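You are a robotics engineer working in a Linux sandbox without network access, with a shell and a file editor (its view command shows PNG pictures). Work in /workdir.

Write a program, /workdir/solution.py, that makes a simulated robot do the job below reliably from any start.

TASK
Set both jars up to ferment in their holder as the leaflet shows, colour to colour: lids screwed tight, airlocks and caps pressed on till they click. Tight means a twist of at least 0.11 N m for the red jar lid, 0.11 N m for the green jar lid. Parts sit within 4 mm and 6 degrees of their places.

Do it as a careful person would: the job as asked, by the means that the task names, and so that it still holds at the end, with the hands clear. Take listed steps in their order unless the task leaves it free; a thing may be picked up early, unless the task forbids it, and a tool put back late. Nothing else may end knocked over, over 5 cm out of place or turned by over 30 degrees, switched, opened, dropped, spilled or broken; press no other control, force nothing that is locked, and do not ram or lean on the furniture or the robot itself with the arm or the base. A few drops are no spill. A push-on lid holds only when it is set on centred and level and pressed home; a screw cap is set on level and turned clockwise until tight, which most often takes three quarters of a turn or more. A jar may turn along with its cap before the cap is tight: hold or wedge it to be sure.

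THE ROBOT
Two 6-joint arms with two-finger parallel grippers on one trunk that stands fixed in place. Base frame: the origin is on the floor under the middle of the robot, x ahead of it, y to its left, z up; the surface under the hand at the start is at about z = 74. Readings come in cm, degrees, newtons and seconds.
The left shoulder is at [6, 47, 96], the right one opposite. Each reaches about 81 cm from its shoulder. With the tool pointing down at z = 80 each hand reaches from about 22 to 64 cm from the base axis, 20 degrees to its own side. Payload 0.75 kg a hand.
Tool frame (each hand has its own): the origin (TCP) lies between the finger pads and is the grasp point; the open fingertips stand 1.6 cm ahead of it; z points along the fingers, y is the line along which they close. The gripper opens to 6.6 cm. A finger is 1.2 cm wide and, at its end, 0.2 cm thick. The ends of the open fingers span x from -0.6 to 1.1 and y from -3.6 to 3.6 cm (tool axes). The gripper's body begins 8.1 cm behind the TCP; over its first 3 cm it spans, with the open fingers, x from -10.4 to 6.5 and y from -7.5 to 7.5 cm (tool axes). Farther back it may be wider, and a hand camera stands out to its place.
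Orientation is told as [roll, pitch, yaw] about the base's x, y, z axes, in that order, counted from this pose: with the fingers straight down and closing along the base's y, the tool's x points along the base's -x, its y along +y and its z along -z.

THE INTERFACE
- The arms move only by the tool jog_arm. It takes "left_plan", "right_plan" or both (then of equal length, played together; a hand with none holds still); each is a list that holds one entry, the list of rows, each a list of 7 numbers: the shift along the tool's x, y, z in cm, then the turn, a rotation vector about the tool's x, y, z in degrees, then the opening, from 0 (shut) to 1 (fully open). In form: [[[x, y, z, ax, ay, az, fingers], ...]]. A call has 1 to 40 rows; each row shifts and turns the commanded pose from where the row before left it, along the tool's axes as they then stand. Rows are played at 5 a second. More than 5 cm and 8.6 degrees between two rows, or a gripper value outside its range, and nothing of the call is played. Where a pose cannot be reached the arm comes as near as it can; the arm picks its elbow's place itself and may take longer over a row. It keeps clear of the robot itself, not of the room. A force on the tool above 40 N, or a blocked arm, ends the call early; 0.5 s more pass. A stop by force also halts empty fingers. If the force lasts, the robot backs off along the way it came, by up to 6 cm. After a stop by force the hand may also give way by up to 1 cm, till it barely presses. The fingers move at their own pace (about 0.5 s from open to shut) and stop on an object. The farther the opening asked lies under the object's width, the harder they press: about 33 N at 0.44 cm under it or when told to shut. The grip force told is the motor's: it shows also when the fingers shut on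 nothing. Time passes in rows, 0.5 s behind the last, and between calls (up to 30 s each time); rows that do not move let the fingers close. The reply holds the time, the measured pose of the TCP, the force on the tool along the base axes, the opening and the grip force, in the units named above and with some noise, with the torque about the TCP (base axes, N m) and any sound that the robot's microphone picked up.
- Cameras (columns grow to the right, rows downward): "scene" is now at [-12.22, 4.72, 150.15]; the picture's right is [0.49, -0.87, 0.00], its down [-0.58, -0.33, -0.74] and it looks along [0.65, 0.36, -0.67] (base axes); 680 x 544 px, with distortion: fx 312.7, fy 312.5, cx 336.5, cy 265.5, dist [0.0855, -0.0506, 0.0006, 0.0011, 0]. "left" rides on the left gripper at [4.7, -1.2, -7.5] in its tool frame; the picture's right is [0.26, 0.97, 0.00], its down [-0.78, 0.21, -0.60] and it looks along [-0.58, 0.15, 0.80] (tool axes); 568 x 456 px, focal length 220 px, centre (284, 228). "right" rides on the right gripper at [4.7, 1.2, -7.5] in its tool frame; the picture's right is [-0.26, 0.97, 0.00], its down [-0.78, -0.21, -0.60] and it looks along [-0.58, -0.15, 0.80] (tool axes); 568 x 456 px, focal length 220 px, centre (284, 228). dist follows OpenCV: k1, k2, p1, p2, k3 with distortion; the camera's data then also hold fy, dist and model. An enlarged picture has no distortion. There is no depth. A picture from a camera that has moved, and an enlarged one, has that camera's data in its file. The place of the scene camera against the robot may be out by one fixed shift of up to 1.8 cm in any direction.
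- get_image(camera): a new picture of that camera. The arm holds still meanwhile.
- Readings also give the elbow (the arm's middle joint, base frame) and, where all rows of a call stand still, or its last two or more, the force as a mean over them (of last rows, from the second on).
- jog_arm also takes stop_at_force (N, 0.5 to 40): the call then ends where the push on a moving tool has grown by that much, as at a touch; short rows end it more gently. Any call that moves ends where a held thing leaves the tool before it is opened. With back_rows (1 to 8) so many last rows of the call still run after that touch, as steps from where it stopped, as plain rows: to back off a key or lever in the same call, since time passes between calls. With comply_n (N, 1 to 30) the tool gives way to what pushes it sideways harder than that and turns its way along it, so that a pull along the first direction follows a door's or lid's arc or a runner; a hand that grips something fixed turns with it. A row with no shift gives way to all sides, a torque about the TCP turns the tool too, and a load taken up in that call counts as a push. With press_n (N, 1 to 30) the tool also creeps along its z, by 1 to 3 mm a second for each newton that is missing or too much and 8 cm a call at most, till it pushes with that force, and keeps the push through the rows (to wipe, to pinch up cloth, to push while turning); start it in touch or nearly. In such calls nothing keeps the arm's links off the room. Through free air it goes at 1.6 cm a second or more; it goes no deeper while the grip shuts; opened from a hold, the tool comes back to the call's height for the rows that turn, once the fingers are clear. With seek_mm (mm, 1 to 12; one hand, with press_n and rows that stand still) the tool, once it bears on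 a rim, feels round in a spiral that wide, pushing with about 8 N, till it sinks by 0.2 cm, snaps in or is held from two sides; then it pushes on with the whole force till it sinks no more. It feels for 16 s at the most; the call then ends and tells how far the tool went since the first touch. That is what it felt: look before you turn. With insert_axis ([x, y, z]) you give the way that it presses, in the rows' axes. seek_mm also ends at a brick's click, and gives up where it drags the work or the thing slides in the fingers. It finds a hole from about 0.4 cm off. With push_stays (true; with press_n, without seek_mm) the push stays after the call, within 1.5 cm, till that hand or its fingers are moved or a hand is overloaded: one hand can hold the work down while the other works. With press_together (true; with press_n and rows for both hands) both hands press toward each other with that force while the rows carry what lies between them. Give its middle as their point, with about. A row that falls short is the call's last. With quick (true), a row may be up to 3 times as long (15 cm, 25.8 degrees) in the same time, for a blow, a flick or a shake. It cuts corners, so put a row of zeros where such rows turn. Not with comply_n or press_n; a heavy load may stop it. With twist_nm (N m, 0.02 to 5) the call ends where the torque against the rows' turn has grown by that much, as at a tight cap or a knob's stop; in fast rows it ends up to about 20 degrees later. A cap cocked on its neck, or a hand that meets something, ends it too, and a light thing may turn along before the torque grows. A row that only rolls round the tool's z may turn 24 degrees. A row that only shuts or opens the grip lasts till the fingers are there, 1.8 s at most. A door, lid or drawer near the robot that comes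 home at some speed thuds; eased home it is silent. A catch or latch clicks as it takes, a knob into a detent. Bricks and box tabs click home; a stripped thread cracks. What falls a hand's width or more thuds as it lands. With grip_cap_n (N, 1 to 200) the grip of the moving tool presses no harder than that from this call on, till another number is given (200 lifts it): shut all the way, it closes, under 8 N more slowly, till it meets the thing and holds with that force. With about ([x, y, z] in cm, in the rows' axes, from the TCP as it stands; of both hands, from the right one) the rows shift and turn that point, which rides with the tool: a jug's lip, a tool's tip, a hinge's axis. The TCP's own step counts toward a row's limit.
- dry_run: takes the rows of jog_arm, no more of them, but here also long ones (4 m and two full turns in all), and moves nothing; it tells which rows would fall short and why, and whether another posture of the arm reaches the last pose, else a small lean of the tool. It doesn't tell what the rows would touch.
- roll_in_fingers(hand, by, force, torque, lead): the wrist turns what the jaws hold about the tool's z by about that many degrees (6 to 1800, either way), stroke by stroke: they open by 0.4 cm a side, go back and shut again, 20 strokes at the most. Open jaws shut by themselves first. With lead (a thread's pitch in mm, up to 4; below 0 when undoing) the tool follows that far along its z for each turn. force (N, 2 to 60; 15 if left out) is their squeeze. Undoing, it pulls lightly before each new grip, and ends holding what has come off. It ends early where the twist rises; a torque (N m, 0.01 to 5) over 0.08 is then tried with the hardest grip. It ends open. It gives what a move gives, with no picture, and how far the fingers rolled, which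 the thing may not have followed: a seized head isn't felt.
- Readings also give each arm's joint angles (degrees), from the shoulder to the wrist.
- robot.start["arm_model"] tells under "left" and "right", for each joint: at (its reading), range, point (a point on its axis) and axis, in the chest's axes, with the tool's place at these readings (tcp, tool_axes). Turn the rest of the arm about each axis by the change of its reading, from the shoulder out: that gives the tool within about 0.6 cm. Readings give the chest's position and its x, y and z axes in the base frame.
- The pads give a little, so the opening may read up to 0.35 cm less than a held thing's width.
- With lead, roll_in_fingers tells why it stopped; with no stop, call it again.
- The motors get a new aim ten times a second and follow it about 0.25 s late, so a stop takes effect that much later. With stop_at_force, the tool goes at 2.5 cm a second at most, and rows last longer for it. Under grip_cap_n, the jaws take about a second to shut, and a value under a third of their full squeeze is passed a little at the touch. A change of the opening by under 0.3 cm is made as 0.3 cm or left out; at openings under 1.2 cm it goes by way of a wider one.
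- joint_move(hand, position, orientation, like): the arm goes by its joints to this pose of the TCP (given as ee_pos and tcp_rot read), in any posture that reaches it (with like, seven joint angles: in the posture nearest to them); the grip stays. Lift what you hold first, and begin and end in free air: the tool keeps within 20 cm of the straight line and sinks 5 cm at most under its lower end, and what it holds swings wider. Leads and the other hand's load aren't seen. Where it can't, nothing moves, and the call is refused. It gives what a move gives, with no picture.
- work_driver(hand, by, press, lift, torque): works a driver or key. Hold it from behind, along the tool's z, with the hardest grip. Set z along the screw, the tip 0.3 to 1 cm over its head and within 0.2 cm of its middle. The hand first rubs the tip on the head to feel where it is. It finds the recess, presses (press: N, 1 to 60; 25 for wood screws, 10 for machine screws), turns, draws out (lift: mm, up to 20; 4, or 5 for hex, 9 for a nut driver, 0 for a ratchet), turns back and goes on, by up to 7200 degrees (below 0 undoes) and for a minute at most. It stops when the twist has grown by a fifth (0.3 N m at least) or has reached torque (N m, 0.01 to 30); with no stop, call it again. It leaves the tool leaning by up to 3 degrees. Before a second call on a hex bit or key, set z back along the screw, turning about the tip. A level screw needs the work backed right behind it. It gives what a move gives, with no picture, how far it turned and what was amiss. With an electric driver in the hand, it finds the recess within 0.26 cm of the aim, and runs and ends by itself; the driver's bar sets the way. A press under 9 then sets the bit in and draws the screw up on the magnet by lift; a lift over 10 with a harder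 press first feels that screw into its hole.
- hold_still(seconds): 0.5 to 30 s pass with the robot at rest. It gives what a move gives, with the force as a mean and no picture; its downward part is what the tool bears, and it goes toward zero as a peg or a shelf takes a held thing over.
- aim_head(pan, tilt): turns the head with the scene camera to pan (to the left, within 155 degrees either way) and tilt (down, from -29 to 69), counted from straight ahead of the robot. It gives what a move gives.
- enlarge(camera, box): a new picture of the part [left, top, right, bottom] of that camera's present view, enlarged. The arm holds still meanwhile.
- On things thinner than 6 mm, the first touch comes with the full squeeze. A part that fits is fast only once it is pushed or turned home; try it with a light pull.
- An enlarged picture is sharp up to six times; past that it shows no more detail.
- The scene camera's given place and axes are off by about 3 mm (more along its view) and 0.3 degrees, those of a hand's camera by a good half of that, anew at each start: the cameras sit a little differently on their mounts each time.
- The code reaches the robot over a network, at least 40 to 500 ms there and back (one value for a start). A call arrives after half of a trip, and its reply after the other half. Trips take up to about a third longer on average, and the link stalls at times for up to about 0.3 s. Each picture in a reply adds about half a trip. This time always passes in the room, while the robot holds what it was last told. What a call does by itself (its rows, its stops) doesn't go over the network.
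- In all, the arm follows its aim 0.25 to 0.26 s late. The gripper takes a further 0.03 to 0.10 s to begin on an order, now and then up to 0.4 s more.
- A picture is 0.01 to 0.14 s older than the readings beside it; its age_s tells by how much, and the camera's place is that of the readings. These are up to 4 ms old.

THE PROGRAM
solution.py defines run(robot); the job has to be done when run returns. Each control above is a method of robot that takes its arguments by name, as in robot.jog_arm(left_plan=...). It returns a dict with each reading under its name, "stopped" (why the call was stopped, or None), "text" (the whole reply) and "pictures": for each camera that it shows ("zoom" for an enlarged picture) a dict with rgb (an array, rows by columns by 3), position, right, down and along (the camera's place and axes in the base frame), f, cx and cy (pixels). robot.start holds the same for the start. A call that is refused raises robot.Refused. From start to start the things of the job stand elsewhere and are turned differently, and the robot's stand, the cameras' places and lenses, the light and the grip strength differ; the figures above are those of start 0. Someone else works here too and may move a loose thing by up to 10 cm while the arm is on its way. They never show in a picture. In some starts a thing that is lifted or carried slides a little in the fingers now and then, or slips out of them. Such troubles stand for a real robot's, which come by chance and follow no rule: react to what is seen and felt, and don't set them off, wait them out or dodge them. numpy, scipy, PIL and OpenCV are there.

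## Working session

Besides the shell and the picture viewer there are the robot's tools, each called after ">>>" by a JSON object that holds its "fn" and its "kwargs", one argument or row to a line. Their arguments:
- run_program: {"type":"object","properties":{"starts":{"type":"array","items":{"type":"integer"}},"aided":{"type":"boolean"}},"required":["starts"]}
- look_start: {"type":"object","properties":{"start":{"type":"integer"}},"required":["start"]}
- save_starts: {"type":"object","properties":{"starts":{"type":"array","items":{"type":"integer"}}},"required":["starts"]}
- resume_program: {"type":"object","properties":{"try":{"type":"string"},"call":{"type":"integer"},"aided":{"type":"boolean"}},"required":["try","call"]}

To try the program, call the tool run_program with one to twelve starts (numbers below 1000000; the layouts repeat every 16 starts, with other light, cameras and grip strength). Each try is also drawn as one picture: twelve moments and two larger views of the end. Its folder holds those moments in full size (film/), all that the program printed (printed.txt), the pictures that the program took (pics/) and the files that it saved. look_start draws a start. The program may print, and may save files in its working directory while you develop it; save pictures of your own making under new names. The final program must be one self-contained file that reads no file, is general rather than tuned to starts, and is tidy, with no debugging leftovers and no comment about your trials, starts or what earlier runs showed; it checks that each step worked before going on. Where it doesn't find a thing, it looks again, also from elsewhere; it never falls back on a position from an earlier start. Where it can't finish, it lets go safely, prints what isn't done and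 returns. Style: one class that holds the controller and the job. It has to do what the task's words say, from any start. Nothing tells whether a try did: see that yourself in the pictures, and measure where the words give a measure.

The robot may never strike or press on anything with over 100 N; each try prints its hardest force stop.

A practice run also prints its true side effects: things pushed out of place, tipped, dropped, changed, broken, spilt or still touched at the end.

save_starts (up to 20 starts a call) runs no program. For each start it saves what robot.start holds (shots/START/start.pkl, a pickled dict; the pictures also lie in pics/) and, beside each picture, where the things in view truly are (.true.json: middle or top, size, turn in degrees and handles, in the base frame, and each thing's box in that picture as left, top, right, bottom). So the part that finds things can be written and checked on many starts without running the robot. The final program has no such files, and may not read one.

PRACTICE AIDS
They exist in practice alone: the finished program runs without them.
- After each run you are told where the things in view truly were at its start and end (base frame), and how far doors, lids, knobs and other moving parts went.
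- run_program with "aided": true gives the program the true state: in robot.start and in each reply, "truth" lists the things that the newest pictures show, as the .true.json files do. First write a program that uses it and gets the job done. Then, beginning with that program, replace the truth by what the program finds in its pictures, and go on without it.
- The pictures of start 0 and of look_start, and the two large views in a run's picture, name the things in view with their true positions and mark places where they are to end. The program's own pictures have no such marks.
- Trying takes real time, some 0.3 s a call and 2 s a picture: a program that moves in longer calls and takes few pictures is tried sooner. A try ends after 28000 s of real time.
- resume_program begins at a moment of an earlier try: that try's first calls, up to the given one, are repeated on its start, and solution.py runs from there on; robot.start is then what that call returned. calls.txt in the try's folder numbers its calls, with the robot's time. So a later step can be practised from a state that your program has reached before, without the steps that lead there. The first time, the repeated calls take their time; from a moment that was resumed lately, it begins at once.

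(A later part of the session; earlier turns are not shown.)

```bash
cd /workdir && sed -n 1,420p dev/src/f_job.py
```

```text
# ---------------------------------------------------------------- the controller and the job

TIGHT = 0.11
WAIST_PLAY = 0.2
RUN_UP = np.array([0.4, 1.0, 1.5])
NUDGES = [0.0, -0.08, 0.08, 0.0, -0.14, 0.14]
CLICKING = ("airlock", "cap")
FINGERTIP = np.array([0.85, 0.0, 1.6])
RIM_OPENING = 2.8
ATTEMPTS = 6


class Fermenter:
    """Drives the arms through the leaflet's steps; a step that goes wrong raises RuntimeError and is tried anew."""

    def __init__(self, robot):
        self.robot, self.reading = robot, robot.start
        self.arms = {name: Record(name=name, aim=None, command=None, opening=FULL_OPENING, held=None, hold=None,
                                  lens=None, gains=None, errors=np.zeros(15), sightings=[], bias=np.zeros((2, 6)), balks=[],
                                  side=1) for name in SHOULDER}
        self.left = self.arms["left"]
        self.world, self.holder, self.loose, self.stacks = None, None, [], {colour: [] for colour in FILLING}
        self.step, self.done, self.clicked, self.troubled = None, [], False, True

    # ---- moving

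    def take_over(self, arm):
        """Makes the arm's command the pose in which it stands."""
        arm.aim = self.joints(arm)
        arm.command = p, R = forward(arm.name, arm.aim)[:2]
        if arm.lens is None:
            arm.lens = camera_of(self.robot.start["pictures"][arm.name])
            arm.lens.eye, arm.lens.axes = (arm.lens.eye - p) @ R, arm.lens.axes @ R
        with suppress(self.robot.Refused):
            self.reading = self.robot.joint_move(hand=arm.name, position=self.reading[arm.name + "_ee_pos"],
                                                 orientation=self.reading[arm.name + "_tcp_rot"])

    def joints(self, arm):
        R = Rotation.from_euler("xyz", self.reading[arm.name + "_tcp_rot"], degrees=True).as_matrix() @ TOOL_DOWN
        return inverse(arm.name, np.array(self.reading[arm.name + "_ee_pos"]), R)

    def pose(self, arm):
        return pose_of(arm, self.joints(arm))

    def command(self, arm, aims):
        """Plays rows that take the arm's command through these joint angles."""
        rows, grip = [], 0.0 if arm.held else arm.opening / FULL_OPENING
        for aim in aims:
            step = step_to(arm, aim)
            for q in between(arm.aim, aim, int(max(np.linalg.norm(step[:3]) / 4.5, np.linalg.norm(step[3:]) / 8)) + 1):
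                (p, R), row = arm.command, np.round(step_to(arm, q), 2)
                arm.aim, arm.command = q, (p + R @ row[:3], R @ rotation(*row[3:]))
                rows.append([*row.tolist(), grip])
        for first in range(0, len(rows), 40):
            self.reading = self.robot.jog_arm(**{arm.name + "_plan": [rows[first:first + 40]]})
            self.clicked |= "snap" in self.reading["text"] or "click" in self.reading["text"]
            short = [told for name, told in self.reading.items() if "out of reach" in name]
            if short:
                arm.balks.append(self.joints(arm))
            if short or self.reading["stopped"]:
                reason = self.reading["stopped"] or short[0]
                self.take_over(arm)
                raise RuntimeError(f"the {arm.name} arm was stopped: {reason}")
        if arm.held and not self.grips(arm):
            raise RuntimeError(f"the {name_of(arm.held)} is not between the fingers")

    def grips(self, arm):
        return abs(self.reading[arm.name + "_opening"] - PARTS[arm.held.kind].width) < 0.5

    def move(self, arm, path, push=0.0, learn=0.0):
        """Takes the joints along the path, allowing for their friction and for a downward push of the tool.

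        With learn, that share of the error at the end goes into the model of the friction.
        """
        start = last = self.joints(arm)
        push -= weight_of(arm.held)
        way, aims = np.zeros(6), []
        for q in path:
            turning = abs(q - last) > 0.04
            way, last = np.where(turning, np.sign(q - last), way), np.where(turning, q, last)
            aims += [at - lag(arm, at, way) + yielding(arm, at, push) for at in ([q] if aims else [start, q])]
        self.command(arm, aims + aims[-1:])
        reached = self.joints(arm)
        error = np.clip(reached - path[-1], -0.6, 0.6) * ((reached - start) * way > 0.3)
        arm.bias += learn * error * [way > 0, way < 0]

    def slide(self, arm, p, R, step=1.0, **options):
        """Moves the tool along a straight line."""
        p0, R0 = self.pose(arm)
        turn = rotvec(R @ R0.T)
        shares = between(0, 1, int(max(np.linalg.norm(p - p0) / step, np.linalg.norm(turn) / 4)) + 1)
        self.move(arm, [joints_for(arm, p0 + (p - p0) * s, rotation(*turn * s) @ R0) for s in shares], **options)

    def shift(self, arm, offset, **options):
        p, R = self.pose(arm)
        self.slide(arm, p + offset, R, **options)

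    def creep(self, arm, offset):
        """Shifts the tool a little, as nearly by offset as can be done without turning shoulder or elbow back.

        The arm follows small shifts smoothly but small turns only in jerks, and a joint that turns back sticks.
        """
        p, R, _ = forward(arm.name, arm.aim)
        J = wrist_motion(arm.name, arm.aim)
        waist, _, elbow = np.linalg.solve(J, offset)
        if waist * arm.side < -0.05:
            arm.side, waist = -arm.side, waist / 2 - WAIST_PLAY * arm.side
        elbow = np.clip(elbow, 0.0, offset[2] / J[2, 2])
        shift = J @ [arm.side * max(waist * arm.side, 0.0), (offset[2] - J[2, 2] * elbow) / J[2, 1], elbow]
        self.command(arm, [inverse(arm.name, p + share * shift, R) for share in (0.5, 1, 1)])

    def swing_through(self, arm, corners):
        """Moves from corner to corner by the joints, easing in and out."""
        path = []
        for a, b in zip(corners, corners[1:]):
            count = int(np.linalg.norm((b - a) * [1, 1, 1, 0.4, 0.5, 0.4]) / (2.5 if arm.held else 3.5)) + 2
            path += [a + (b - a) * np.sin(angle) ** 2 for angle in between(0, np.pi / 2, count) if abs(b - a).max() > 0.1]
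        self.move(arm, path + corners[-1:], learn=0.3)

    def travel(self, arm, goal, touching=()):
        room = 1.5 if arm.held else 3.5
        self.swing_through(arm, plan_route(arm, self.world, self.joints(arm), goal, touching, room))

    def park(self, arm):
        start, place = self.joints(arm), PARKED[arm.name]
        goal = inverse(arm.name, place, tool_axes(bearing(place - SHOULDER[arm.name]), 25 * (arm.held is not None)))
        if abs(goal - start).max() < 3:
            return
        if self.world:
            self.travel(arm, goal)
        else:
            self.swing_through(arm, [start, start - [0, 6, 0, 0, 0, 0], goal])

    def set_fingers(self, arm, opening):
        arm.held, arm.opening = None, opening
        self.command(arm, [arm.aim])

    # ---- seeing

    def survey(self):
        """Maps the table with the head camera, the arms being out of its way."""
        for arm in self.arms.values():
            self.park(arm)
        self.reading = self.robot.aim_head(pan=15, tilt=50)
        camera = camera_of(self.robot.get_image(camera="scene")["pictures"]["scene"])
        corners = project(camera, np.array([(x, y, TABLE) for x in (19, 50, 82) for y in (-32, 15, 64)] + [(78, 60, 87)]))
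        low, high, tile = np.maximum(corners.min(0) - 8, 0), np.minimum(corners.max(0) + 8, camera.size), np.array([200, 160])
        columns, rows = (np.linspace(a, b - size, int(np.ceil((b - a - 20) / (size - 20)))).astype(int).tolist()
                         for a, b, size in zip(low, high, tile))
        tiles = [camera_of(self.robot.enlarge(camera="scene", box=[x, y, x + 200, y + 160])["pictures"]["zoom"])
                 for x in columns for y in rows]
        absent = sum(self.stacks.values(), [arm.held for arm in self.arms.values() if arm.held])
        wanted = [(kind, own_colour(kind, colour)) for kind in PARTS for colour in FILLING]
        for thing in absent:
            wanted.remove((thing.kind, thing.colour))
        table = read_table(mosaic(tiles), wanted, self.world, self.stacked)
        for thing in self.loose:
            found = [other for other in table.things if (other.kind, other.colour) == (thing.kind, thing.colour)]
            if len(found) < wanted.count((thing.kind, thing.colour)) and all(span(t.p - thing.p) > 2 for t in found):
                table.things.append(thing)
        self.loose = [thing for thing in table.things if thing.kind in PARTS]
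        self.holder, self.stacks = table.holder, self.stacked(table.holder)
        table.things = sum(self.stacks.values(), [table.holder] + table.things)
        self.world = table
        note("loose", [name_of(thing) for thing in self.loose])

    def stacked(self, holder):
        """The parts that are in place, as they stand if the holder is here."""
        return {colour: [moved(thing, (mouth_of(holder, colour) - stack[0].p) * [1, 1, 0]) for thing in stack]
                for colour, stack in self.stacks.items()}

    def forget(self, part):
        """Takes a part off the map."""
        for things in (self.world.things, self.loose, *self.stacks.values()):
            things[:] = [thing for thing in things if thing is not part]

    def look(self, arm, points=None):
        """A view from the hand camera, enlarged round the points, with the fingers taken out."""
        self.reading = self.robot.hold_still(seconds=0.5)
        q = self.joints(arm)
        camera = hand_camera(arm, q)
        box = [0, 0, *map(int, camera.size)] if points is None else frame_round(camera, points)
        picture = self.robot.enlarge(camera=arm.name, box=box)["pictures"]["zoom"]
        told = camera_of(picture)
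        camera.f, camera.centre, camera.size, camera.q = told.f, told.centre, told.size, q
        view = make_view(camera, picture["rgb"], white_balance(picture["rgb"]) if arm.gains is None else arm.gains)
        p, R = pose_of(arm, q)
        fingers = [hull_mask(view, finger_points(self.reading[arm.name + "_opening"], side) @ R.T + p, int(view.f / 40))
                   for side in (-1, 1)]
        grey = np.ptp(view.image, axis=2) < 14 + 0.12 * view.image.max(2)
        dark = cv2.morphologyEx(((view.image.max(2) < 85) & grey).astype(np.uint8), cv2.MORPH_OPEN, np.ones((3, 3)))
        hide(view, cv2.dilate(dark * (fingers[0] | fingers[1]), np.ones((7, 7))) > 0)
        return view

    def calibrate(self, arm):
        """Learns how far the arm truly is from its readings, by looking at the mapped things from all sides."""
        gains = []
        for q in viewpoints(arm, self.world, np.array([middle(thing) for thing in self.world.things]), 8):
            self.travel(arm, q)
            view = self.look(arm)
            gains.append(white_balance(view.rgb))
            near = [thing for thing in self.world.things
                    if np.linalg.norm(thing.p - view.eye) < 45 and in_frame(view, middle(thing)[None], 0)[0]]
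            doubt = 1 / (1 + len(arm.sightings)) ** 0.7
            result = fit(view, near, doubt * np.array([1.5, 1.5, 1.5, 4, 4, 4]), view.eye, tries=[int(9000 * doubt)] * 2)
            if result.quality > 0.5:
                points = np.vstack([outline(thing, view.eye)[0][::6] for thing in near])
                seen = (points - view.eye) @ result.turn.T + view.eye + result.shift
                arm.sightings.append((view.q, points[shows(view, seen)], project(view, seen[shows(view, seen)])))
                arm.errors = solve_errors(arm)
        arm.gains = np.median(gains, axis=0)
        if len(arm.sightings) < 4:
            arm.errors, arm.sightings = np.zeros(15), []
            raise RuntimeError(f"the {arm.name} hand's camera does not see what the head saw")

    def use(self, arm):
        """Makes an arm ready for work, the other being out of its way."""
        for other in self.arms.values():
            if other is not arm:
                self.park(other)
        if not arm.sightings:
            self.calibrate(arm)

    def scout(self, kind, colour):
        """Looks all over the table, with one hand camera after the other, for a part that the head does not see."""
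        places = np.array([(x, y, TABLE) for x in range(26, 70, 10) for y in range(-20, 56, 10)])
        for arm in self.arms.values():
            self.use(arm)
            for q in viewpoints(arm, self.world, places, 8):
                self.travel(arm, q)
                view = self.look(arm)
                result = spot_from_hand(view, self.world, kind, colour)
                if result.quality > 0.62:
                    self.loose.append(result.thing)
                    self.world.things.append(result.thing)
                    return [result.thing]
        raise RuntimeError(f"no {name_of(Record(kind=kind, colour=colour))} is to be seen")

    def find(self, arm, thing):
        """Looks closely at a thing that should rest in view and puts its place right; returns the correction."""
        view = self.look(arm, surroundings(thing, 1.5))
        result = fit(view, [thing], np.array([0.5, 0.5, 0.15, 0, 0, 4 * is_lying(thing)]), middle(thing))
        if result.quality < 0.55:
            self.forget(thing)
            raise RuntimeError(f"the {name_of(thing)} is not where it was")
        thing.p, thing.R = result.thing.p, result.thing.R
        return np.linalg.norm(result.shift)

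    def measure(self, close=False):
        """Finds, in one picture, how the held part sits in the fingers and where the mouth for it is.

        From close above, the part hides most of the mouth, and the picture mainly tells its place to the side.
        """
        arm, base = self.left, self.base()
        held = moved(arm.held, *self.pose(arm))
        rim = self.mouth() + circle(radius(base) + 0.8 if base.kind in SHAPES else 5.5, -0.8 - 2 * close, 12)[0]
        view = self.look(arm, np.vstack([surroundings(held, 0.6), rim]))
        p, R = pose_of(arm, view.q)
        held, yaw = moved(arm.held, p, R), bearing(R[:, 1]) - 90
        result = fit(view, [held], np.array([0.15, 0.12, 0.15, 1, 1, 0]), p + R[:, 2], yaw)
        slid = fit(view, [held], np.array([0.6, 0.15, 0.6, 2, 7, 0]), p + R[:, 2], yaw, [3000] * 2)
        if slid.merit > result.merit + 0.06:
            note("slid")
            result = slid
        if result.quality < 0.45:
            raise RuntimeError(f"the {name_of(held)} does not sit in the fingers as it should")
        arm.held = moved(result.thing, -p @ R, R.T)
        hide(view, silhouette(view, result.thing, 4))
        spread = [0.02, 0.15, 0.02, 0, 0, 0] if close else [0.4, 0.4, 0.2, 0.5, 0.5, base.kind == "holder"]
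        result = fit(view, [base], np.array(spread), self.mouth(), yaw)
        if result.quality > 0.48:
            for thing in self.stack() or [base]:
                thing.p = thing.p + result.shift
        elif not close:
            raise RuntimeError(f"the {name_of(base)} is not where it was")

    def check(self):
        """Makes sure that the part put in last is there; returns it as seen."""
        part = self.stack()[-1]
        view = self.look(self.left, surroundings(part, 2.5))
        result = fit(view, [part], np.array([0.3, 0.3, 0.3, 3, 3, 0]), middle(part))
        if result.quality < (0.37 if part.kind == "float" else 0.55) or result.shift[2] > 0.8:
            self.forget(part)
            raise RuntimeError(f"the {name_of(part)} is not in its place")
        return result.thing

    # ---- the step in hand

    def stack(self):
        return self.stacks[self.step.colour]

    def base(self):
        """The thing whose mouth takes the part."""
        return next(thing for thing in [self.holder] + self.stack() if thing.kind == PARTS[self.step.kind].base)

    def mouth(self):
        return mouth_of(self.base(), self.step.colour)

    def miss(self):
        """The way from the held part's foot sideways to the line that it is to come down, and up to the mouth."""
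        p, R = self.pose(self.left)
        way = self.mouth() + self.step.nudge - p - R @ self.left.held.p
        return way + self.step.slant * max(-way[2], 0)

    def depth(self):
        return self.miss()[2]

    def is_in(self):
        return any(thing.kind == self.step.kind for thing in self.stack())

    def is_lost(self):
        """Whether the map lacks a part such as the step needs."""
        colour = own_colour(self.step.kind, self.step.colour)
        return sum((t.kind, t.colour) == (self.step.kind, colour) for t in self.world.things) < (1 if colour else 2)

    def enter(self):
        """Maps the step's part as being in its place."""
        kind, colour = self.step.kind, self.step.colour
        part = make_thing(kind, own_colour(kind, colour), self.mouth() - PARTS[kind].seated * UP)
        self.stack().append(part)
        self.world.things.append(part)

    # ---- fetching

    def take_hold(self, part, grasp):
        arm = grasp.arm
        self.set_fingers(arm, grasp.hold.opening)
        p, R = aim_at(grasp, part)
        back = stand_off(part.kind, R)
        self.travel(arm, joints_for(arm, p + back, R))
        if self.find(arm, part) > 0.6:
            self.slide(arm, aim_at(grasp, part)[0] + back, R)
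            self.find(arm, part)
        p, R = aim_at(grasp, part)
        self.slide(arm, p + 0.3 * back, R, learn=0.5)
        self.slide(arm, p, R, step=0.4, learn=0.3)
        note("grasp error", self.pose(arm)[0] - p, "force", self.reading[arm.name + "_ft_force"])
        p, R = self.pose(arm)
        arm.held, arm.hold = moved(part, -p @ R, R.T), grasp.hold
        arm.held.p[1] = 0.0
        self.command(arm, [arm.aim])
        note("width", self.reading[arm.name + "_opening"])

    def pick(self, part, grasp):
        self.use(grasp.arm)
        self.take_hold(part, grasp)
        self.forget(part)
        self.shift(grasp.arm, 3 * UP)

    def put_down(self, release, spot):
        """Sets the held part on the table at this spot."""
        arm = release.arm
        p, R = grasp_pose(Record(tilt=arm.hold.tilt, held=arm.held), spot, release.turn)
        self.travel(arm, joints_for(arm, p + 2.5 * UP, R))
        self.slide(arm, p - 0.1 * UP, R, step=0.4)
        self.let_go(arm, arm.hold.opening)
        self.loose.append(spot)
        self.world.things.append(spot)
        self.shift(arm, stand_off(spot.kind, R))
        self.find(arm, spot)

    def let_go(self, arm, opening):
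        with suppress(RuntimeError):
            self.move(arm, [self.joints(arm)])
        self.set_fingers(arm, opening)

    def ferry(self, part, plan):
        self.pick(part, plan.grasp)
        self.put_down(plan.release, plan.spot)

    def clear_ahead(self):
        """Moves those parts out of the holder's way that no hand could take once it is being filled."""
        for part in [part for part in self.loose if part.kind != "jar" and span(part.p - self.holder.p) < 25]:
            stacks = [stack_up_to(self.holder, colour, part.kind) for colour in FILLING]
            gone = list(PARTS)[:list(PARTS).index(part.kind)]
            later = with_things(self.world, sum(stacks, [t for t in self.world.things if t.kind not in gone]))
            hindrance = cheapest(ferry_grasps(self.arms, later, part)).cost
            note(name_of(part), "later costs %.1f" % hindrance)
            if hindrance > 8:
                grasps = ferry_grasps(self.arms, self.world, part)
                seatings = plan_seatings(self.left, later, part, stacks[0][-1].p + PARTS[part.kind].seated * UP, stacks[0] + [self.holder])
                plan = plan_ferry(self.left, with_things(self.world, sum(stacks, self.world.things)), part, grasps, seatings)
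                if plan.cost < np.inf and plan.grasp.cost < hindrance - 3:
                    self.ferry(part, plan)

    def fetch(self):
        """Takes the step's part, by way of a handier place if need be, in a hold in which it can be seated."""
        arm, step, colour = self.left, self.step, own_colour(self.step.kind, self.step.colour)
        parts = [part for part in self.loose if (part.kind, part.colour) == (step.kind, colour)]
        parts = parts or self.scout(step.kind, colour)
        seatings = plan_seatings(arm, self.world, parts[0], self.mouth(), self.stack() + [self.holder], step.tried)
        if not seatings:
            raise RuntimeError(f"the arm cannot bring the {step.kind} to the {step.colour} jar")
        plan, part = min(((plan_direct(arm, self.world, part, seatings), part) for part in parts),
                         key=lambda option: option[0].cost)
        if plan.cost > seatings[0].cost + 7:
            detour = plan_ferry(arm, self.world, part, ferry_grasps(self.arms, self.world, part), seatings)
            if detour.cost < plan.cost:
                self.ferry(part, detour)
                plan, part = plan_direct(arm, self.world, detour.spot, seatings), detour.spot
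        if plan.cost == np.inf:
            raise RuntimeError(f"neither hand can get at the {name_of(part)}")
        note("tilt", plan.seating.hold.tilt, "cost %.1f" % plan.cost)
        step.seating = plan.seating
        self.pick(part, plan.grasp)

    # ---- seating

    def hover(self):
        """The pose that has the held part upright on its line over the mouth, both in sight of the hand camera."""
        over = make_thing(self.step.kind, None, self.mouth() + PARTS[self.step.kind].gap * (UP + self.step.slant))
        return grasp_pose(Record(tilt=self.left.hold.tilt, held=self.left.held), over, self.step.seating.turn)

    def run_up(self):
        """Brings the held part to its line, every big joint going the way in which it is to go on from there.

        The line slants so that shoulder and elbow can steer the part to either side of it without turning back.
        """
        arm, step = self.left, self.step
        q = joints_for(arm, *self.hover())
```

```bash
cd /workdir && sed -n 420,640p dev/src/f_job.py
```

```text
        q = joints_for(arm, *self.hover())
        by_shoulder, by_elbow = descents(arm.name, q)
        slope = np.clip((by_shoulder + by_elbow) / 2, -0.22, 0)
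        step.slant, step.across = -slope * heading(q[0]), heading(q[0] + 90)
        for _ in range(4):
            p, R = self.hover()
            self.slide(arm, p - 0.15 * step.across - wrist_motion(arm.name, q) @ RUN_UP, R)
            self.slide(arm, p - 0.15 * step.across, R, step=0.4, learn=0.4)
            self.measure()
            lean, miss, arm.side = np.degrees(span(self.pose(arm)[1] @ arm.held.R[:, 2])), self.miss(), 1
            steer = slope + miss @ heading(q[0]) / max(-miss[2] - 0.3, 0.3)
            note("miss", miss, "radial %.2f across %.2f" % (miss @ heading(q[0]), miss @ step.across), "lean %.1f" % lean, "steer %.2f in %.2f %.2f" % (steer, by_elbow, by_shoulder))
            if lean < 1.5 and span(miss) < 0.7 and miss[2] < -1 and by_elbow + 0.04 < steer < by_shoulder - 0.04:
                return

    def lower(self, depth):
        """Brings the held part down its line in small steps, to this depth or till it meets something."""
        behind = 0.0
        for _ in range(36):
            miss = self.miss()
            drop = np.clip(depth - miss[2], 0, 0.15 if abs(miss[2]) < 0.5 else 0.3)
            if abs(miss @ self.step.across) > 0.055 and -0.8 < miss[2] < -0.15:
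                drop = 0.0
            elif drop < 0.07 or behind > 0.25 or miss[2] > -0.15 and span(miss) > 0.35:
                return
            most = 0.12 if miss[2] < -0.15 else 0.06
            steer = np.clip(0.6 * miss, -most, most) - self.step.slant * np.clip(-miss[2], 0, drop)
            self.creep(self.left, np.r_[steer[:2], -drop])
            behind = max(0.0, behind + 0.85 * drop - (self.depth() - miss[2]))
            note("  sink" if depth > 0 else "  creep", self.miss(), "behind %.2f" % behind, self.reading["left_ft_force"])

    def line_up(self):
        """Brings the held part close over its mouth; tells whether it is well in line."""
        self.run_up()
        for _ in range(4):
            self.lower(-0.45)
            self.measure(close=True)
            miss = self.miss()
            across = miss @ self.step.across
            note("close miss", miss, "across %.2f" % across)
            if span(miss - across * self.step.across) > 0.16 or miss[2] > -0.15:
                return span(miss) < 0.1
            if abs(across) < 0.07 and miss[2] > -0.8:
                return True
        return False

    def seat(self):
        """Puts the held part into its mouth, aiming a little differently each time that it catches on the rim."""
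        arm, step, reach = self.left, self.step, PARTS[self.step.kind].reach
        p, R = self.hover()
        self.travel(arm, joints_for(arm, p + 1.5 * UP, R), self.stack() + [self.holder])
        step.tried.append(arm.hold.tilt)
        step.turned, step.twists, step.tight, nudges = 0.0, [], False, list(NUDGES)
        for _ in range(7):
            step.nudge, self.clicked = nudges[0] * heading(step.seating.turn), False
            if self.line_up():
                self.lower(reach)
                if self.depth() > reach - 0.3:
                    return self.enter()
                nudges.append(nudges.pop(0))
            self.shift(arm, (max(self.depth(), 0) + 0.6) * UP, step=0.4)
        raise RuntimeError(f"the {name_of(arm.held)} does not go in")

    def screw(self):
        """Turns the lid clockwise, stroke by stroke, pressing on it so that the jar stays put."""
        arm, step, (first, last) = self.left, self.step, self.step.seating.arc
        if not arm.held:
            self.take_hold(self.stack()[-1], Record(arm=arm, hold=step.seating.hold, turn=step.seating.turn, aside=0))
        hold, turn = Record(tilt=arm.hold.tilt, held=arm.held), step.seating.turn
        foot = self.mouth() + (step.nudge - self.miss()) * [1, 1, 0] - PARTS["lid"].reach * UP

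        def arc(start, end):
            lid = make_thing("lid", None, foot - min(step.turned / 900, 0.6) * UP)
            turns = between(start, end, int(abs(end - start) / 6) + 1)
            return [joints_for(arm, *grasp_pose(hold, lid, at)) for at in turns]

        for _ in range(int(1200 / (first - last)) + 1):
            self.move(arm, arc(turn, last), push=np.interp(step.turned, [400, 430, 700, 900], [5, 12, 12, 15]))
            twist = self.reading["left_torque"][2]
            step.twists += [twist] * int(step.turned < 300)
            step.turned += turn - last
            note("turned %.0f depth %.2f" % (step.turned, self.depth()), self.reading["left_torque"], self.reading["left_ft_force"], self.reading["left_opening"])
            step.tight = step.turned > 590 and twist - np.median(step.twists) > 2 * TIGHT
            if step.tight:
                return
            self.let_go(arm, FULL_OPENING)
            self.move(arm, arc(last, first))
            arm.held, turn = hold.held, first
            self.command(arm, [arm.aim])
        raise RuntimeError(f"the {step.colour} lid does not come tight")

    def press(self, most, give):
        """Pushes straight down, harder and harder, until there is a click or the tool has sunk by give."""
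        arm, (start, R) = self.left, self.pose(self.left)
        aim = start
        for push in np.arange(3, most + 1, 2.5):
            p = self.pose(arm)[0]
            if self.clicked or start[2] - p[2] > give or self.reading["left_ft_force"][2] > 35:
                return
            aim = np.r_[(aim + 0.6 * (start - p))[:2], p[2] - 0.1]
            self.slide(arm, aim, R, push=push)
            note("push", push, self.pose(arm)[0] - start, self.reading["left_ft_force"])

    def look_from_above(self):
        """Takes the empty hand over the part put in last and checks it; returns the pose that touches its top."""
        arm, part = self.left, self.stack()[-1]
        top = point_on(part, height(part))
        seatings = plan_seatings(arm, self.world, make_thing("cap", None, top), top, self.stack() + [self.holder])
        if not seatings:
            raise RuntimeError(f"the arm cannot get over the {name_of(part)}")
        R = tool_axes(seatings[0].turn, seatings[0].hold.tilt)
        self.set_fingers(arm, FULL_OPENING)
        self.travel(arm, joints_for(arm, top - R @ FINGERTIP + stand_off("cap", R), R))
        return point_on(self.check(), height(part)) - R @ FINGERTIP, R

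    def press_from_above(self):
        """Presses the part home with a fingertip on either side of its top: harder than a grip on it can."""
        arm, (p, R) = self.left, self.look_from_above()
        self.set_fingers(arm, RIM_OPENING)
        self.slide(arm, p + 1.2 * UP, R, learn=0.5)
        self.slide(arm, p + 0.2 * UP, R, step=0.3)
        note("press error", self.pose(arm)[0] - p)
        self.press(26, 1.3)
        self.let_go(arm, RIM_OPENING)
        self.shift(arm, 1.2 * UP)
        self.set_fingers(arm, FULL_OPENING)
        self.slide(arm, p + stand_off("cap", R), R)

    def withdraw(self):
        """Lets go of the part that is in, and draws back to where the hand camera sees it."""
        arm, kind = self.left, PARTS[self.step.kind]
        self.let_go(arm, min(kind.width + kind.release, FULL_OPENING))
        self.shift(arm, 2.5 * UP, step=0.6)
        self.set_fingers(arm, FULL_OPENING)
        self.shift(arm, stand_off(self.step.kind, self.pose(arm)[1]) - 1.5 * UP)

    # ---- the job

    def install(self):
        """Does what is left to do of the step."""
        arm, step = self.left, self.step
        if step.seating and self.is_lost():
            self.enter()
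            with suppress(RuntimeError):
                self.look_from_above()
        if not self.is_in():
            self.fetch()
            self.seat()
        if step.kind == "lid" and not step.tight:
            self.screw()
        if arm.held:
            if step.kind in CLICKING:
                self.press(18, PARTS[step.kind].seated - self.depth() + 0.2)
            self.withdraw()
        if step.kind in CLICKING and not self.clicked:
            self.press_from_above()
        self.check()
        if step.kind in CLICKING and not self.clicked:
            raise RuntimeError(f"the {step.colour} {step.kind} does not click")
        self.done.append((step.kind, step.colour))

    def free_hands(self):
        """Opens the fingers that have lost their part, or that hold one which is in."""
        for arm in self.arms.values():
            if arm.held and arm is self.left and self.step and self.is_in():
                self.withdraw()
            elif arm.held and not self.grips(arm):
                self.set_fingers(arm, arm.hold.opening)
                self.shift(arm, 3 * UP)

    def take_stock(self):
        """Maps the table anew and sets down what the hands still hold."""
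        self.survey()
        for arm in self.arms.values():
            if arm.held:
                self.put_down(*plan_release(arm, self.world))
        self.troubled = False

    def prepare(self):
        self.use(self.left)
        self.clear_ahead()

    def stand_clear(self):
        for arm in self.arms.values():
            self.park(arm)

    def persist(self, action):
        """Tries an action, afresh after each trouble; tells whether it got done."""
        for _ in range(ATTEMPTS):
            try:
                if self.troubled:
                    self.take_stock()
                action()
                return True
            except (RuntimeError, self.robot.Refused) as trouble:
                print("Trouble:", trouble)
                note("TROUBLE", trouble)
                self.troubled = True
                with suppress(RuntimeError, self.robot.Refused):
                    self.free_hands()
        return False

    def run(self):
        for arm in self.arms.values():
            if arm.aim is None:
                self.take_over(arm)
        if self.done or self.persist(self.prepare):
            colours = sorted(FILLING, key=lambda colour: -span(mouth_of(self.holder, colour) - SHOULDER["left"]))
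            for kind in PARTS:
                for colour in [colour for colour in colours if (kind, colour) not in self.done]:
                    self.step = Record(kind=kind, colour=colour, seating=None, nudge=0.0, slant=0.0, tried=[])
                    if not self.persist(self.install):
                        colours.remove(colour)
        self.persist(self.stand_clear)
        undone = [f"{kind} ({colour})" for kind in PARTS for colour in FILLING if (kind, colour) not in self.done]
        print("Not done: " + ", ".join(undone) if undone else "Both jars are set up.")


def run(robot):
    Fermenter(robot).run()
```

```bash
cd /workdir && cat dev/src/a_geometry.py dev/src/d_plan.py
```

```text
"""Sets two jars up to ferment: jars, weights, lids, airlocks, floats and caps, in that order.

The head camera maps the table. Each arm is calibrated against that map with its hand camera,
which then guides every grasp and every fit. Lengths are in cm, angles in degrees.
"""
from contextlib import suppress
from types import SimpleNamespace as Record

import cv2
import numpy as np
from scipy.optimize import least_squares
from scipy.spatial.transform import Rotation

# ---------------------------------------------------------------- geometry and kinematics

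UP = np.array([0.0, 0.0, 1.0])
TABLE = 74.0
TOOL_DOWN = np.diag([-1.0, 1.0, -1.0])
SHOULDER = {"left": np.array([6.0, 47.0, 96.0]), "right": np.array([6.0, -47.0, 96.0])}
UPPER_ARM, FOREARM, HAND = np.hypot(30, 6), 30.0, 20.0
ELBOW_RISE = np.degrees(np.arctan2(30, 6))
JOINT_LOW = np.array([-150, -80, 22, -160, 14, -165])
JOINT_HIGH = np.array([150, 66, 165, 160, 118, 165])


def unit(v):
    return v / np.maximum(np.linalg.norm(v, axis=-1, keepdims=True), 1e-12)


def rotation(*vector):
    return cv2.Rodrigues(np.radians(np.array(vector, float)))[0]


def rotvec(R):
    return np.degrees(Rotation.from_matrix(R).as_rotvec())


def bearing(v):
    return np.degrees(np.arctan2(v[1], v[0]))


def heading(angle):
    return np.array([np.cos(np.radians(angle)), np.sin(np.radians(angle)), 0.0])


def span(v):
    """Horizontal length."""
    return np.hypot(v[..., 0], v[..., 1])


def swing(a, b):
    """The smallest rotation that takes the unit vector a to b."""
    axis = np.cross(a, b)
    return rotation(*unit(axis) * np.degrees(np.arctan2(np.linalg.norm(axis), a @ b)))


def tool_axes(azimuth, tilt):
    """Fingers down, then raised by tilt towards azimuth; they close along a level line."""
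    return rotation(0, 0, azimuth) @ rotation(0, -tilt, 0) @ TOOL_DOWN


def forward(hand, q):
    """Tool place, tool axes and Jacobian (per degree) for the six joint angles."""
    shoulder, waist = SHOULDER[hand], rotation(0, 0, q[0])
    elbow = shoulder + UPPER_ARM * (waist @ rotation(0, q[1] - ELBOW_RISE, 0))[:, 0]
    forearm = waist @ rotation(0, q[1] + q[2] - 90, 0)
    wrist = elbow + FOREARM * forearm[:, 0]
    bent = forearm @ rotation(-q[3], 0, 0) @ rotation(0, q[4], 0)
    R = bent @ rotation(-q[5], 0, 0) @ rotation(0, -90, 0) @ TOOL_DOWN
    p = wrist + HAND * R[:, 2]
    axes = np.array([UP, waist[:, 1], waist[:, 1], -forearm[:, 0], bent[:, 1], -bent[:, 0]])
    levers = p - np.array([shoulder, shoulder, elbow, wrist, wrist, wrist])
    return p, R, np.vstack([np.radians(np.cross(axes, levers)).T, axes.T])


def inverse(hand, p, R):
    """Joint angles for a tool pose; beyond its reach the arm comes out straight."""
    wrist = p - HAND * R[:, 2] - SHOULDER[hand]
    cosine = (wrist @ wrist - UPPER_ARM ** 2 - FOREARM ** 2) / (2 * UPPER_ARM * FOREARM)
    bend = np.arccos(np.clip(cosine, -1, 1))
    rise = np.degrees(np.arctan2(wrist[2], span(wrist))
                      + np.arctan2(FOREARM * np.sin(bend), UPPER_ARM + FOREARM * np.cos(bend)))
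    bend = np.degrees(bend)
    forearm = rotation(0, 0, bearing(wrist)) @ rotation(0, bend - rise, 0)
    M = forearm.T @ R @ TOOL_DOWN @ rotation(0, 90, 0)
    turns = np.degrees([-np.arctan2(M[1, 0], -M[2, 0]), np.arccos(np.clip(M[0, 0], -1, 1)),
                        -np.arctan2(M[0, 1], M[0, 2])])
    return np.r_[bearing(wrist), ELBOW_RISE - rise, bend + 90 - ELBOW_RISE, turns]


def wrist_motion(hand, q):
    """How the wrist's place follows the three big joints (per degree)."""
    _, R, J = forward(hand, q)
    return J[:3, :3] - np.radians(np.cross(J[3:, :3].T, HAND * R[:, 2])).T


def descents(hand, q):
    """How far outward the wrist goes for each cm by which the shoulder, and by which the elbow, lowers it."""
    J = wrist_motion(hand, q)
    return heading(q[0]) @ J[:, 1:] / -J[2, 1:]


def loads(hand, q, weight):
    """The torques (N m) of gravity on shoulder and elbow, with this weight (N) in the fingers."""
    p, R, _ = forward(hand, q)
    elbow = UPPER_ARM * np.cos(np.radians(ELBOW_RISE - q[1]))
    levers = (p - np.outer([HAND, 12, 0], R[:, 2]) - SHOULDER[hand]) @ heading(q[0])
    weights = np.array([4.4, 7.4, weight])
    return (8.3 * elbow + weights @ levers) / 100, weights @ (levers - elbow) / 100


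def joint_margin(q):
    return min(np.min(q - JOINT_LOW), np.min(JOINT_HIGH - q))


# ---------------------------------------------------------------- grasps, clearance and routes

# level: where the pads take the part; floor: how low the fingertips may reach on it; width: the opening then;
# slack, release: how much wider the fingers open to take it and to let go of it; base: the kind of thing whose
# mouth takes it; gap: how far above that mouth its foot is lined up; and how far below the mouth its foot is
# when the hand has lowered it (reach) and in the end (seated).
PARTS = {
    "jar": Record(level=7.0, floor=0.0, width=5.83, slack=0.8, release=0.8,
                  base="holder", gap=2.3, reach=2.2, seated=2.2),
    "weight": Record(level=2.35, floor=1.5, width=1.35, slack=2.2, release=0.8,
                     base="jar", gap=2.2, reach=2.85, seated=3.27),
    "lid": Record(level=0.9, floor=0.1, width=5.64, slack=1.0, release=1.0,
                  base="jar", gap=2.8, reach=0.66, seated=1.27),
    "airlock": Record(level=3.6, floor=0.0, width=3.07, slack=1.3, release=1.5,
                      base="lid", gap=1.5, reach=1.0, seated=1.45),
    "float": Record(level=2.7, floor=2.1, width=1.8, slack=1.6, release=1.0,
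                    base="airlock", gap=1.8, reach=1.55, seated=4.05),
    "cap": Record(level=0.7, floor=0.1, width=3.87, slack=1.5, release=1.5,
                  base="airlock", gap=2.0, reach=0.65, seated=0.8),
}
FULL_OPENING = 6.6
PLATE = Record(front=17.0, top=83.3)
PARKED = {"left": np.array([28.0, 52.0, 110.0]), "right": np.array([28.0, -48.0, 110.0])}


def weight_of(held):
    return 3.3 if held and held.kind == "jar" else 0.0


def box_points(low, high):
    grid = np.stack(np.meshgrid(*[np.linspace(a, b, int((b - a) / 2.4) + 2) for a, b in zip(low, high)]), -1)
    grid = grid.reshape(-1, 3)
    return grid[((grid == low) | (grid == high)).any(1)]


# In the tool's frame: the finger rail, the motor, the bracket opposite the hand camera, and the hand camera.
HAND_BODY = np.vstack([box_points((-3, -7.5, -11), (2.5, 7.5, -8.1)), box_points((-3, -3.5, -23), (3, 3.5, -13)),
                       box_points((-10.4, -2.3, -13), (-4.5, 2.3, -8.1)), box_points((4, -2.3, -9.5), (6.5, 2.3, -7))])


def finger_points(opening, side):
    back = np.array([0, 0.8, 1.6, 2.6, 3.6, 4.6, 5.6, 7.0, 8.5])
    half, thick = np.minimum(0.6 + 0.23 * back, 2.0), np.minimum(0.2 + 0.5 * back, 3.2)
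    return np.vstack([np.c_[0.25 + edge * half, side * (opening / 2 + outer * thick), 1.6 - back]
                      for edge in (-1, 1) for outer in (0, 1)])


def pose_of(arm, q):
    """Where the tool truly is at these joint readings."""
    p, R, _ = forward(arm.name, q + arm.errors[:6])
    return p + arm.errors[6:9], R


def joints_for(arm, p, R):
    return inverse(arm.name, p - arm.errors[6:9], R) - arm.errors[:6]


def hand_camera(arm, q):
    p, R = pose_of(arm, q)
    return Record(eye=p + R @ (arm.lens.eye + arm.errors[9:12]), axes=arm.lens.axes @ (R @ rotation(*arm.errors[12:])).T,
                  f=arm.lens.f, centre=arm.lens.centre, size=arm.lens.size)


def make_hold(thing, tilt, level=None, overlap=1.0, slack=None):
    """A way to hold a thing: the fingers' angle to its axis, their opening, and the thing in the tool's frame."""
    part, R = PARTS[thing.kind], tool_axes(0, tilt).T
    level = level or part.level
    if not is_lying(thing):
        depth = level - part.floor - 0.7 * np.sin(np.radians(tilt))
        overlap = np.clip(depth / np.cos(np.radians(tilt)), 0.2, overlap)
    return Record(tilt=tilt, opening=min(part.width + (slack or part.slack), FULL_OPENING), pad=np.array([0.25, 0, 1.6 - overlap]),
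                  held=make_thing(thing.kind, thing.colour, [0.25, 0, 1.6 - overlap] - level * R[:, 2], R))


def grasp_pose(hold, thing, turn):
    """The tool pose that has the held thing where thing is; turn is the tool's angle round that thing's axis."""
    if is_lying(thing):
        R = tool_axes(bearing(thing.R[:, 2]) + 180 * (hold.tilt < 0), hold.tilt - 90 * np.sign(hold.tilt))
        R = rotation(*thing.R[:, 2] * turn) @ R
    else:
        R = tool_axes(turn, hold.tilt)
    R = swing(R @ hold.held.R[:, 2], thing.R[:, 2]) @ R
    return thing.p - R @ hold.held.p, R


def aim_at(grasp, thing):
    p, R = grasp_pose(grasp.hold, thing, grasp.turn)
    return p + grasp.aside * R[:, 1], R


def mouth_of(base, colour):
    if base.kind == "holder":
        return point_on(base, height(base)) + BLOCKS["holder"].pitch * base.R[:, 0] * (1 if colour == "green" else -1)
    return point_on(base, height(base))


def stack_up_to(holder, colour, last):
    """The parts of a colour, up to the given kind, as they are to stand in the holder."""
    things = {"holder": holder}
    for kind in list(PARTS)[:list(PARTS).index(last) + 1]:
        things[kind] = make_thing(kind, colour, mouth_of(things[PARTS[kind].base], colour) - PARTS[kind].seated * UP)
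    return list(things.values())[1:]


def with_things(world, things):
    return Record(**{**vars(world), "things": things})


def stand_off(kind, R):
    """The way from a grasp back to where the hand camera has the thing well in view."""
    return (7.5 if kind == "jar" else 5.5) * R @ unit(unit(R[2] * [1, 0, 1]) - [-0.53, 0, 0.85])


def distance(gaps):
    """Distance to a convex body from the distances to its faces."""
    return np.min(np.linalg.norm(np.maximum(gaps, 0), axis=0) + np.minimum(np.max(gaps, axis=0), 0), initial=20.0)


def room_to(world, points, ignore=()):
    """How far the points keep from everything that stands on the table."""
    rooms = [20.0]
    for thing in world.things:
        if not any(thing is other for other in ignore):
            local, half = (points - middle(thing)) @ thing.R, height(thing) / 2
            sides = (abs(local[:, :2]) - BLOCKS[thing.kind].size[:2]).T if thing.kind in BLOCKS else [span(local) - radius(thing)]
            rooms.append(distance([*sides, abs(local[:, 2]) - half]))
    for leaflet in world.leaflets:
        x, y, z = ((points - leaflet.foot) @ leaflet.R).T
        face = z * np.sin(np.radians(LEAFLET.lean)) - x * np.cos(np.radians(LEAFLET.lean))
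        rooms.append(distance([face, abs(y) - leaflet.half, z - LEAFLET.height, x - LEAFLET.depth]))
    low = points[points[:, 2] < TABLE + 8]
    if len(low):
        near = world.clutter[(world.clutter > low.min(0) - [3, 3, 99]).all(1) & (world.clutter < low.max(0) + [3, 3, 99]).all(1)]
        offsets = low[:, None] - near
        rooms.append(distance([span(offsets) - 0.4, offsets[..., 2]]))
    return min(rooms)


def clearance(arm, world, q, opening, touching=(), held=None):
    """Room to spare around the hand at these joints; its fingers and load may touch the listed things."""
    p, R = pose_of(arm, q)
    read_p, read_R, _ = forward(arm.name, q)
    body = HAND_BODY @ R.T + p
    tips = np.vstack([finger_points(opening, -1), finger_points(opening, 1)])
    if held:
        tips = np.vstack([tips] + [circle(radius(held), z, 10)[0] @ held.R.T + held.p for z in (0, height(held))])
    x, _, z = np.vstack([body - arm.errors[6:9], HAND_BODY @ read_R.T + read_p]).T
    tips = tips @ R.T + p
    return min(room_to(world, tips, touching) - 0.25, room_to(world, body) - 0.7, 0.6 + 8 * (tips[:, 2].min() - TABLE),
               body[:, 2].min() - TABLE - 0.7, distance([x - PLATE.front, z - PLATE.top]) - 0.8,
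               span(body - SHOULDER[arm.name]).min() - 10, *[np.linalg.norm(q - balk) / 4 - 1.5 for balk in arm.balks])


def strain(arm, world, hold, pose, shifts, touching):
    """How awkward a pose and its neighbours are, from tight room and joints near their ends; inf if unusable."""
    path = [joints_for(arm, pose[0] + shift, pose[1]) for shift in shifts]
    margin = min(map(joint_margin, path))
    if margin < 0 or np.ptp(path, axis=0).max() > 45:
        return np.inf
    room = min(clearance(arm, world, q, hold.opening, touching) for q in path)
    if room < -0.4:
        return np.inf
    wrist = (path[0][3] / 110) ** 2 + (path[0][5] / 160) ** 2
    return 3 * max(0, 1 - room) ** 2 + 30 * max(0, -room) + 2 * max(0, 1 - margin / 14) ** 2 + wrist


def plan_grasp(arm, world, thing, hold):
    """The easiest way to take a thing from the table, or to set it there, in this hold.

    A lying thing rolls to the middle as the fingers shut, so they may come down a little aside.
    """
    if is_lying(thing):
        choices = sorted(((turn / 20) ** 2 + 8 * aside ** 2, turn, aside)
                         for turn in (0, -14, 14, -28, 28, -38, 38) for aside in (0, -0.3, 0.3, -0.6, 0.6))
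    else:
        choices = [(0.0, bearing(thing.p - SHOULDER[arm.name]) + offset, 0.0) for offset in range(-140, 141, 14)]
    best = Record(cost=np.inf, hold=hold)
    for cost, turn, aside in choices:
        if cost < best.cost:
            p, R = grasp_pose(hold, thing, turn)
            cost += strain(arm, world, hold, (p + aside * R[:, 1], R), [0, stand_off(thing.kind, R), 3 * UP], [thing])
            best = cheapest([best, Record(cost=cost, arm=arm, hold=hold, turn=turn, aside=aside)])
    return best


def cheapest(options):
    return min(options, key=lambda option: option.cost, default=Record(cost=np.inf))


def plan_seating(arm, world, hold, mouth, touching):
    """The easiest turn at which to bring a part into its mouth; for a lid, with the arc to screw it through.

    A nearly straight arm can hardly steer the part, and its shoulder can hardly lift a jar.
    """
    kind, offsets = hold.held.kind, np.arange(-70, 71, 10)
    sink = PARTS[kind].reach if kind == "float" else PARTS[kind].seated
    turns = bearing(mouth - SHOULDER[arm.name]) + offsets
    poses = [grasp_pose(hold, make_thing(kind, None, mouth), turn) for turn in turns]
    costs = [strain(arm, world, hold, pose, [0, PARTS[kind].gap * UP, -sink * UP], touching) for pose in poses]
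    for k, pose in enumerate(poses):
        q = joints_for(arm, *pose)
        heave = loads(arm.name, q, 1.8 * weight_of(hold.held))[0]
        costs[k] += (offsets[k] / 50) ** 2 + (max(70 - q[2], 0) / 15) ** 2 + 2 * max(heave - 12.3, 0) ** 2
    best = int(np.argmin(costs))
    plan = Record(cost=costs[best], hold=hold, turn=turns[best])
    if kind == "lid" and plan.cost < np.inf:
        usable = [strain(arm, world, hold, pose, [0, -sink * UP], touching) < 5 for pose in poses] + [False]
        first = last = best
        while usable[first - 1] and first > best - 5:
            first -= 1
        while usable[last + 1] and last < best + 5:
            last += 1
        plan.arc = turns[last], turns[first]
        plan.cost += 20 / (last - first) if last - first >= 3 else np.inf
    return plan


def plan_seatings(arm, world, part, mouth, stack, tried=()):
    """Seatings at the tilts that let the hand camera see both the part and its mouth, the easiest first."""
    tilts = {50: 1.5, 55: 0.3, 60: 0.0, 65: 0.3, 70: 1.5, 75: 4.0} if part.kind == "airlock" else {
        15: 3.0, 20: 0.7, 25: 0.0, 30: 0.2, 35: 0.8, 40: 1.8, 45: 4.0}
    plans = [plan_seating(arm, world, make_hold(part, tilt), mouth, stack + [part]) for tilt in tilts]
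    for plan in plans:
        plan.cost += tilts[plan.hold.tilt] + 2 * tried.count(plan.hold.tilt)
    return sorted([plan for plan in plans if plan.cost < np.inf], key=lambda plan: plan.cost)


def plan_direct(arm, world, part, seatings):
    """The best pair of a grasp and one of the seatings that goes with it."""
    grasps = [plan_grasp(arm, world, part, seating.hold) for seating in seatings]
    return cheapest([Record(cost=grasp.cost + seating.cost, grasp=grasp, seating=seating)
                     for grasp, seating in zip(grasps, seatings)])


def ferry_grasps(arms, world, part):
    """The easiest few ways for either arm to take a part that only has to be set down again."""
    if is_lying(part):
        holds = [make_hold(part, side * tilt, level, 0.45, 1.0)
                 for side in (1, -1) for tilt in (42, 55, 70, 90, 110, 125, 138) for level in (4.0, 5.8)]
    else:
        holds = [make_hold(part, tilt) for tilt in (0, 12, 25, 35, 42, 48)]
    grasps = [plan_grasp(arm, world, part, hold) for arm in arms.values() for hold in holds]
    for grasp in grasps:
        grasp.cost += ((abs(grasp.hold.tilt) - 90 * is_lying(part)) / 35) ** 2
    return sorted([grasp for grasp in grasps if grasp.cost < np.inf], key=lambda grasp: grasp.cost)[:4]


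def free_places(world, part):
    """Ways to lay the part down among the other things, the roomiest and handiest first."""
    ground = cv2.convexHull(np.array([p[:2] for p in world.ground], np.float32))
    places = []
    for place in np.array([(x, y, TABLE) for x in range(28, 62, 3) for y in range(-12, 46, 3)], float):
        room = room_to(world, place + np.outer([0.5, 4], UP), [part]) - max(radius(part), height(part) / 2 * is_lying(part))
        inside = cv2.pointPolygonTest(ground, tuple(place[:2]), True)
        if room > 1.2 and inside > 0.5:
            places.append((abs(span(place - SHOULDER["left"]) - 47) / 6 - min(room, 4.5) - min(inside, 4) / 2, tuple(place)))
    yaws = range(0, 360, 30) if part.kind == "airlock" else [None]
    return [[resting(part.kind, part.colour, place, yaw) for yaw in yaws] for _, place in sorted(places)]


def plan_release(arm, world):
    """A way to set down what the arm holds, and the spot for it."""
    hold, options = Record(**{**vars(arm.hold), "held": arm.held}), []
    for spots in free_places(world, arm.held):
        options += [(plan_grasp(arm, world, spot, hold), spot) for spot in spots]
        if sum(release.cost < 6 for release, _ in options) > 3:
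            break
    if all(release.cost == np.inf for release, _ in options):
        raise RuntimeError(f"there is no room for the {name_of(arm.held)}")
    return min(options, key=lambda option: option[0].cost)


def plan_ferry(arm, world, part, grasps, seatings):
    """Plans to move a part, by one of the grasps, to a place from which this arm can seat it."""
    rest = with_things(world, [thing for thing in world.things if thing is not part])
    best, tried = Record(cost=np.inf), 0
    for spots in free_places(world, part) if grasps else []:
        if min(span(spots[0].p - SHOULDER[grasp.arm.name]) for grasp in grasps) > 68:
            continue
        for spot in spots:
            onward = plan_direct(arm, rest, spot, seatings[:2]).cost
            for grasp in grasps:
                if onward + grasp.cost < best.cost:
                    release = plan_grasp(grasp.arm, rest, spot, grasp.hold)
                    best = cheapest([best, Record(cost=onward + grasp.cost + release.cost, grasp=grasp, release=release, spot=spot)])
        tried += best.cost < np.inf
        if tried >= 6:
            break
    return best


def raised(arm, q, level):
    """Joints that have the tool as at q but up at level, drawn in as far as the arm's reach asks."""
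    p, R = pose_of(arm, q)
    if p[2] >= level:
        return q
    inward = -heading(q[0])
    for pull in np.arange(0, 25, 1.0):
        high = joints_for(arm, np.r_[p[:2], level] + pull * inward, R)
        if high[2] > JOINT_LOW[2]:
            break
    if high[4] < JOINT_LOW[4] or abs(high - q)[[3, 5]].max() > 70:
        high = q - [0, np.degrees((level - p[2]) / span(p - SHOULDER[arm.name])), 0, 0, 0, 0]
    return high


def between(a, b, count):
    return [a + (b - a) * share for share in np.arange(1, count + 1) / count]


def plan_route(arm, world, start, goal, touching, room):
    """The lowest way up, across and down (as joint angles) that keeps the hand and its load clear."""
    ends, options = [pose_of(arm, q) for q in (start, goal)], []
    for level in np.arange(min(p[2] for p, _ in ends), 114, 3):
        up, down = raised(arm, start, level), raised(arm, goal, level)
        across = [up, down]
        if arm.held and arm.held.kind == "jar":
            for _ in range(2):
                for k in range(len(across) - 1, 0, -1):
                    p, R = pose_of(arm, (across[k - 1] + across[k]) / 2)
                    level_q = joints_for(arm, p, swing(R @ arm.held.R[:, 2], UP) @ R)
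                    if joint_margin(level_q) > 0 and abs(level_q - across[k]).max() < abs(up - down).max() + 10:
                        across.insert(k, level_q)
        legs = [(start, up, 0.0)] + [(a, b, room) for a, b in zip(across, across[1:])] + [(down, goal, 0.0)]
        spare = min(clearance(arm, world, q, arm.opening, () if wanted else touching, arm.held) - wanted
                    for a, b, wanted in legs for q in between(a, b, int(abs(b - a).max() / 4) + 2)[:-1])
        options.append((min(spare, 0.0) - level / 200, [start, *across, goal]))
        if spare >= 0:
            break
    return max(options, key=lambda option: option[0])[1]
```

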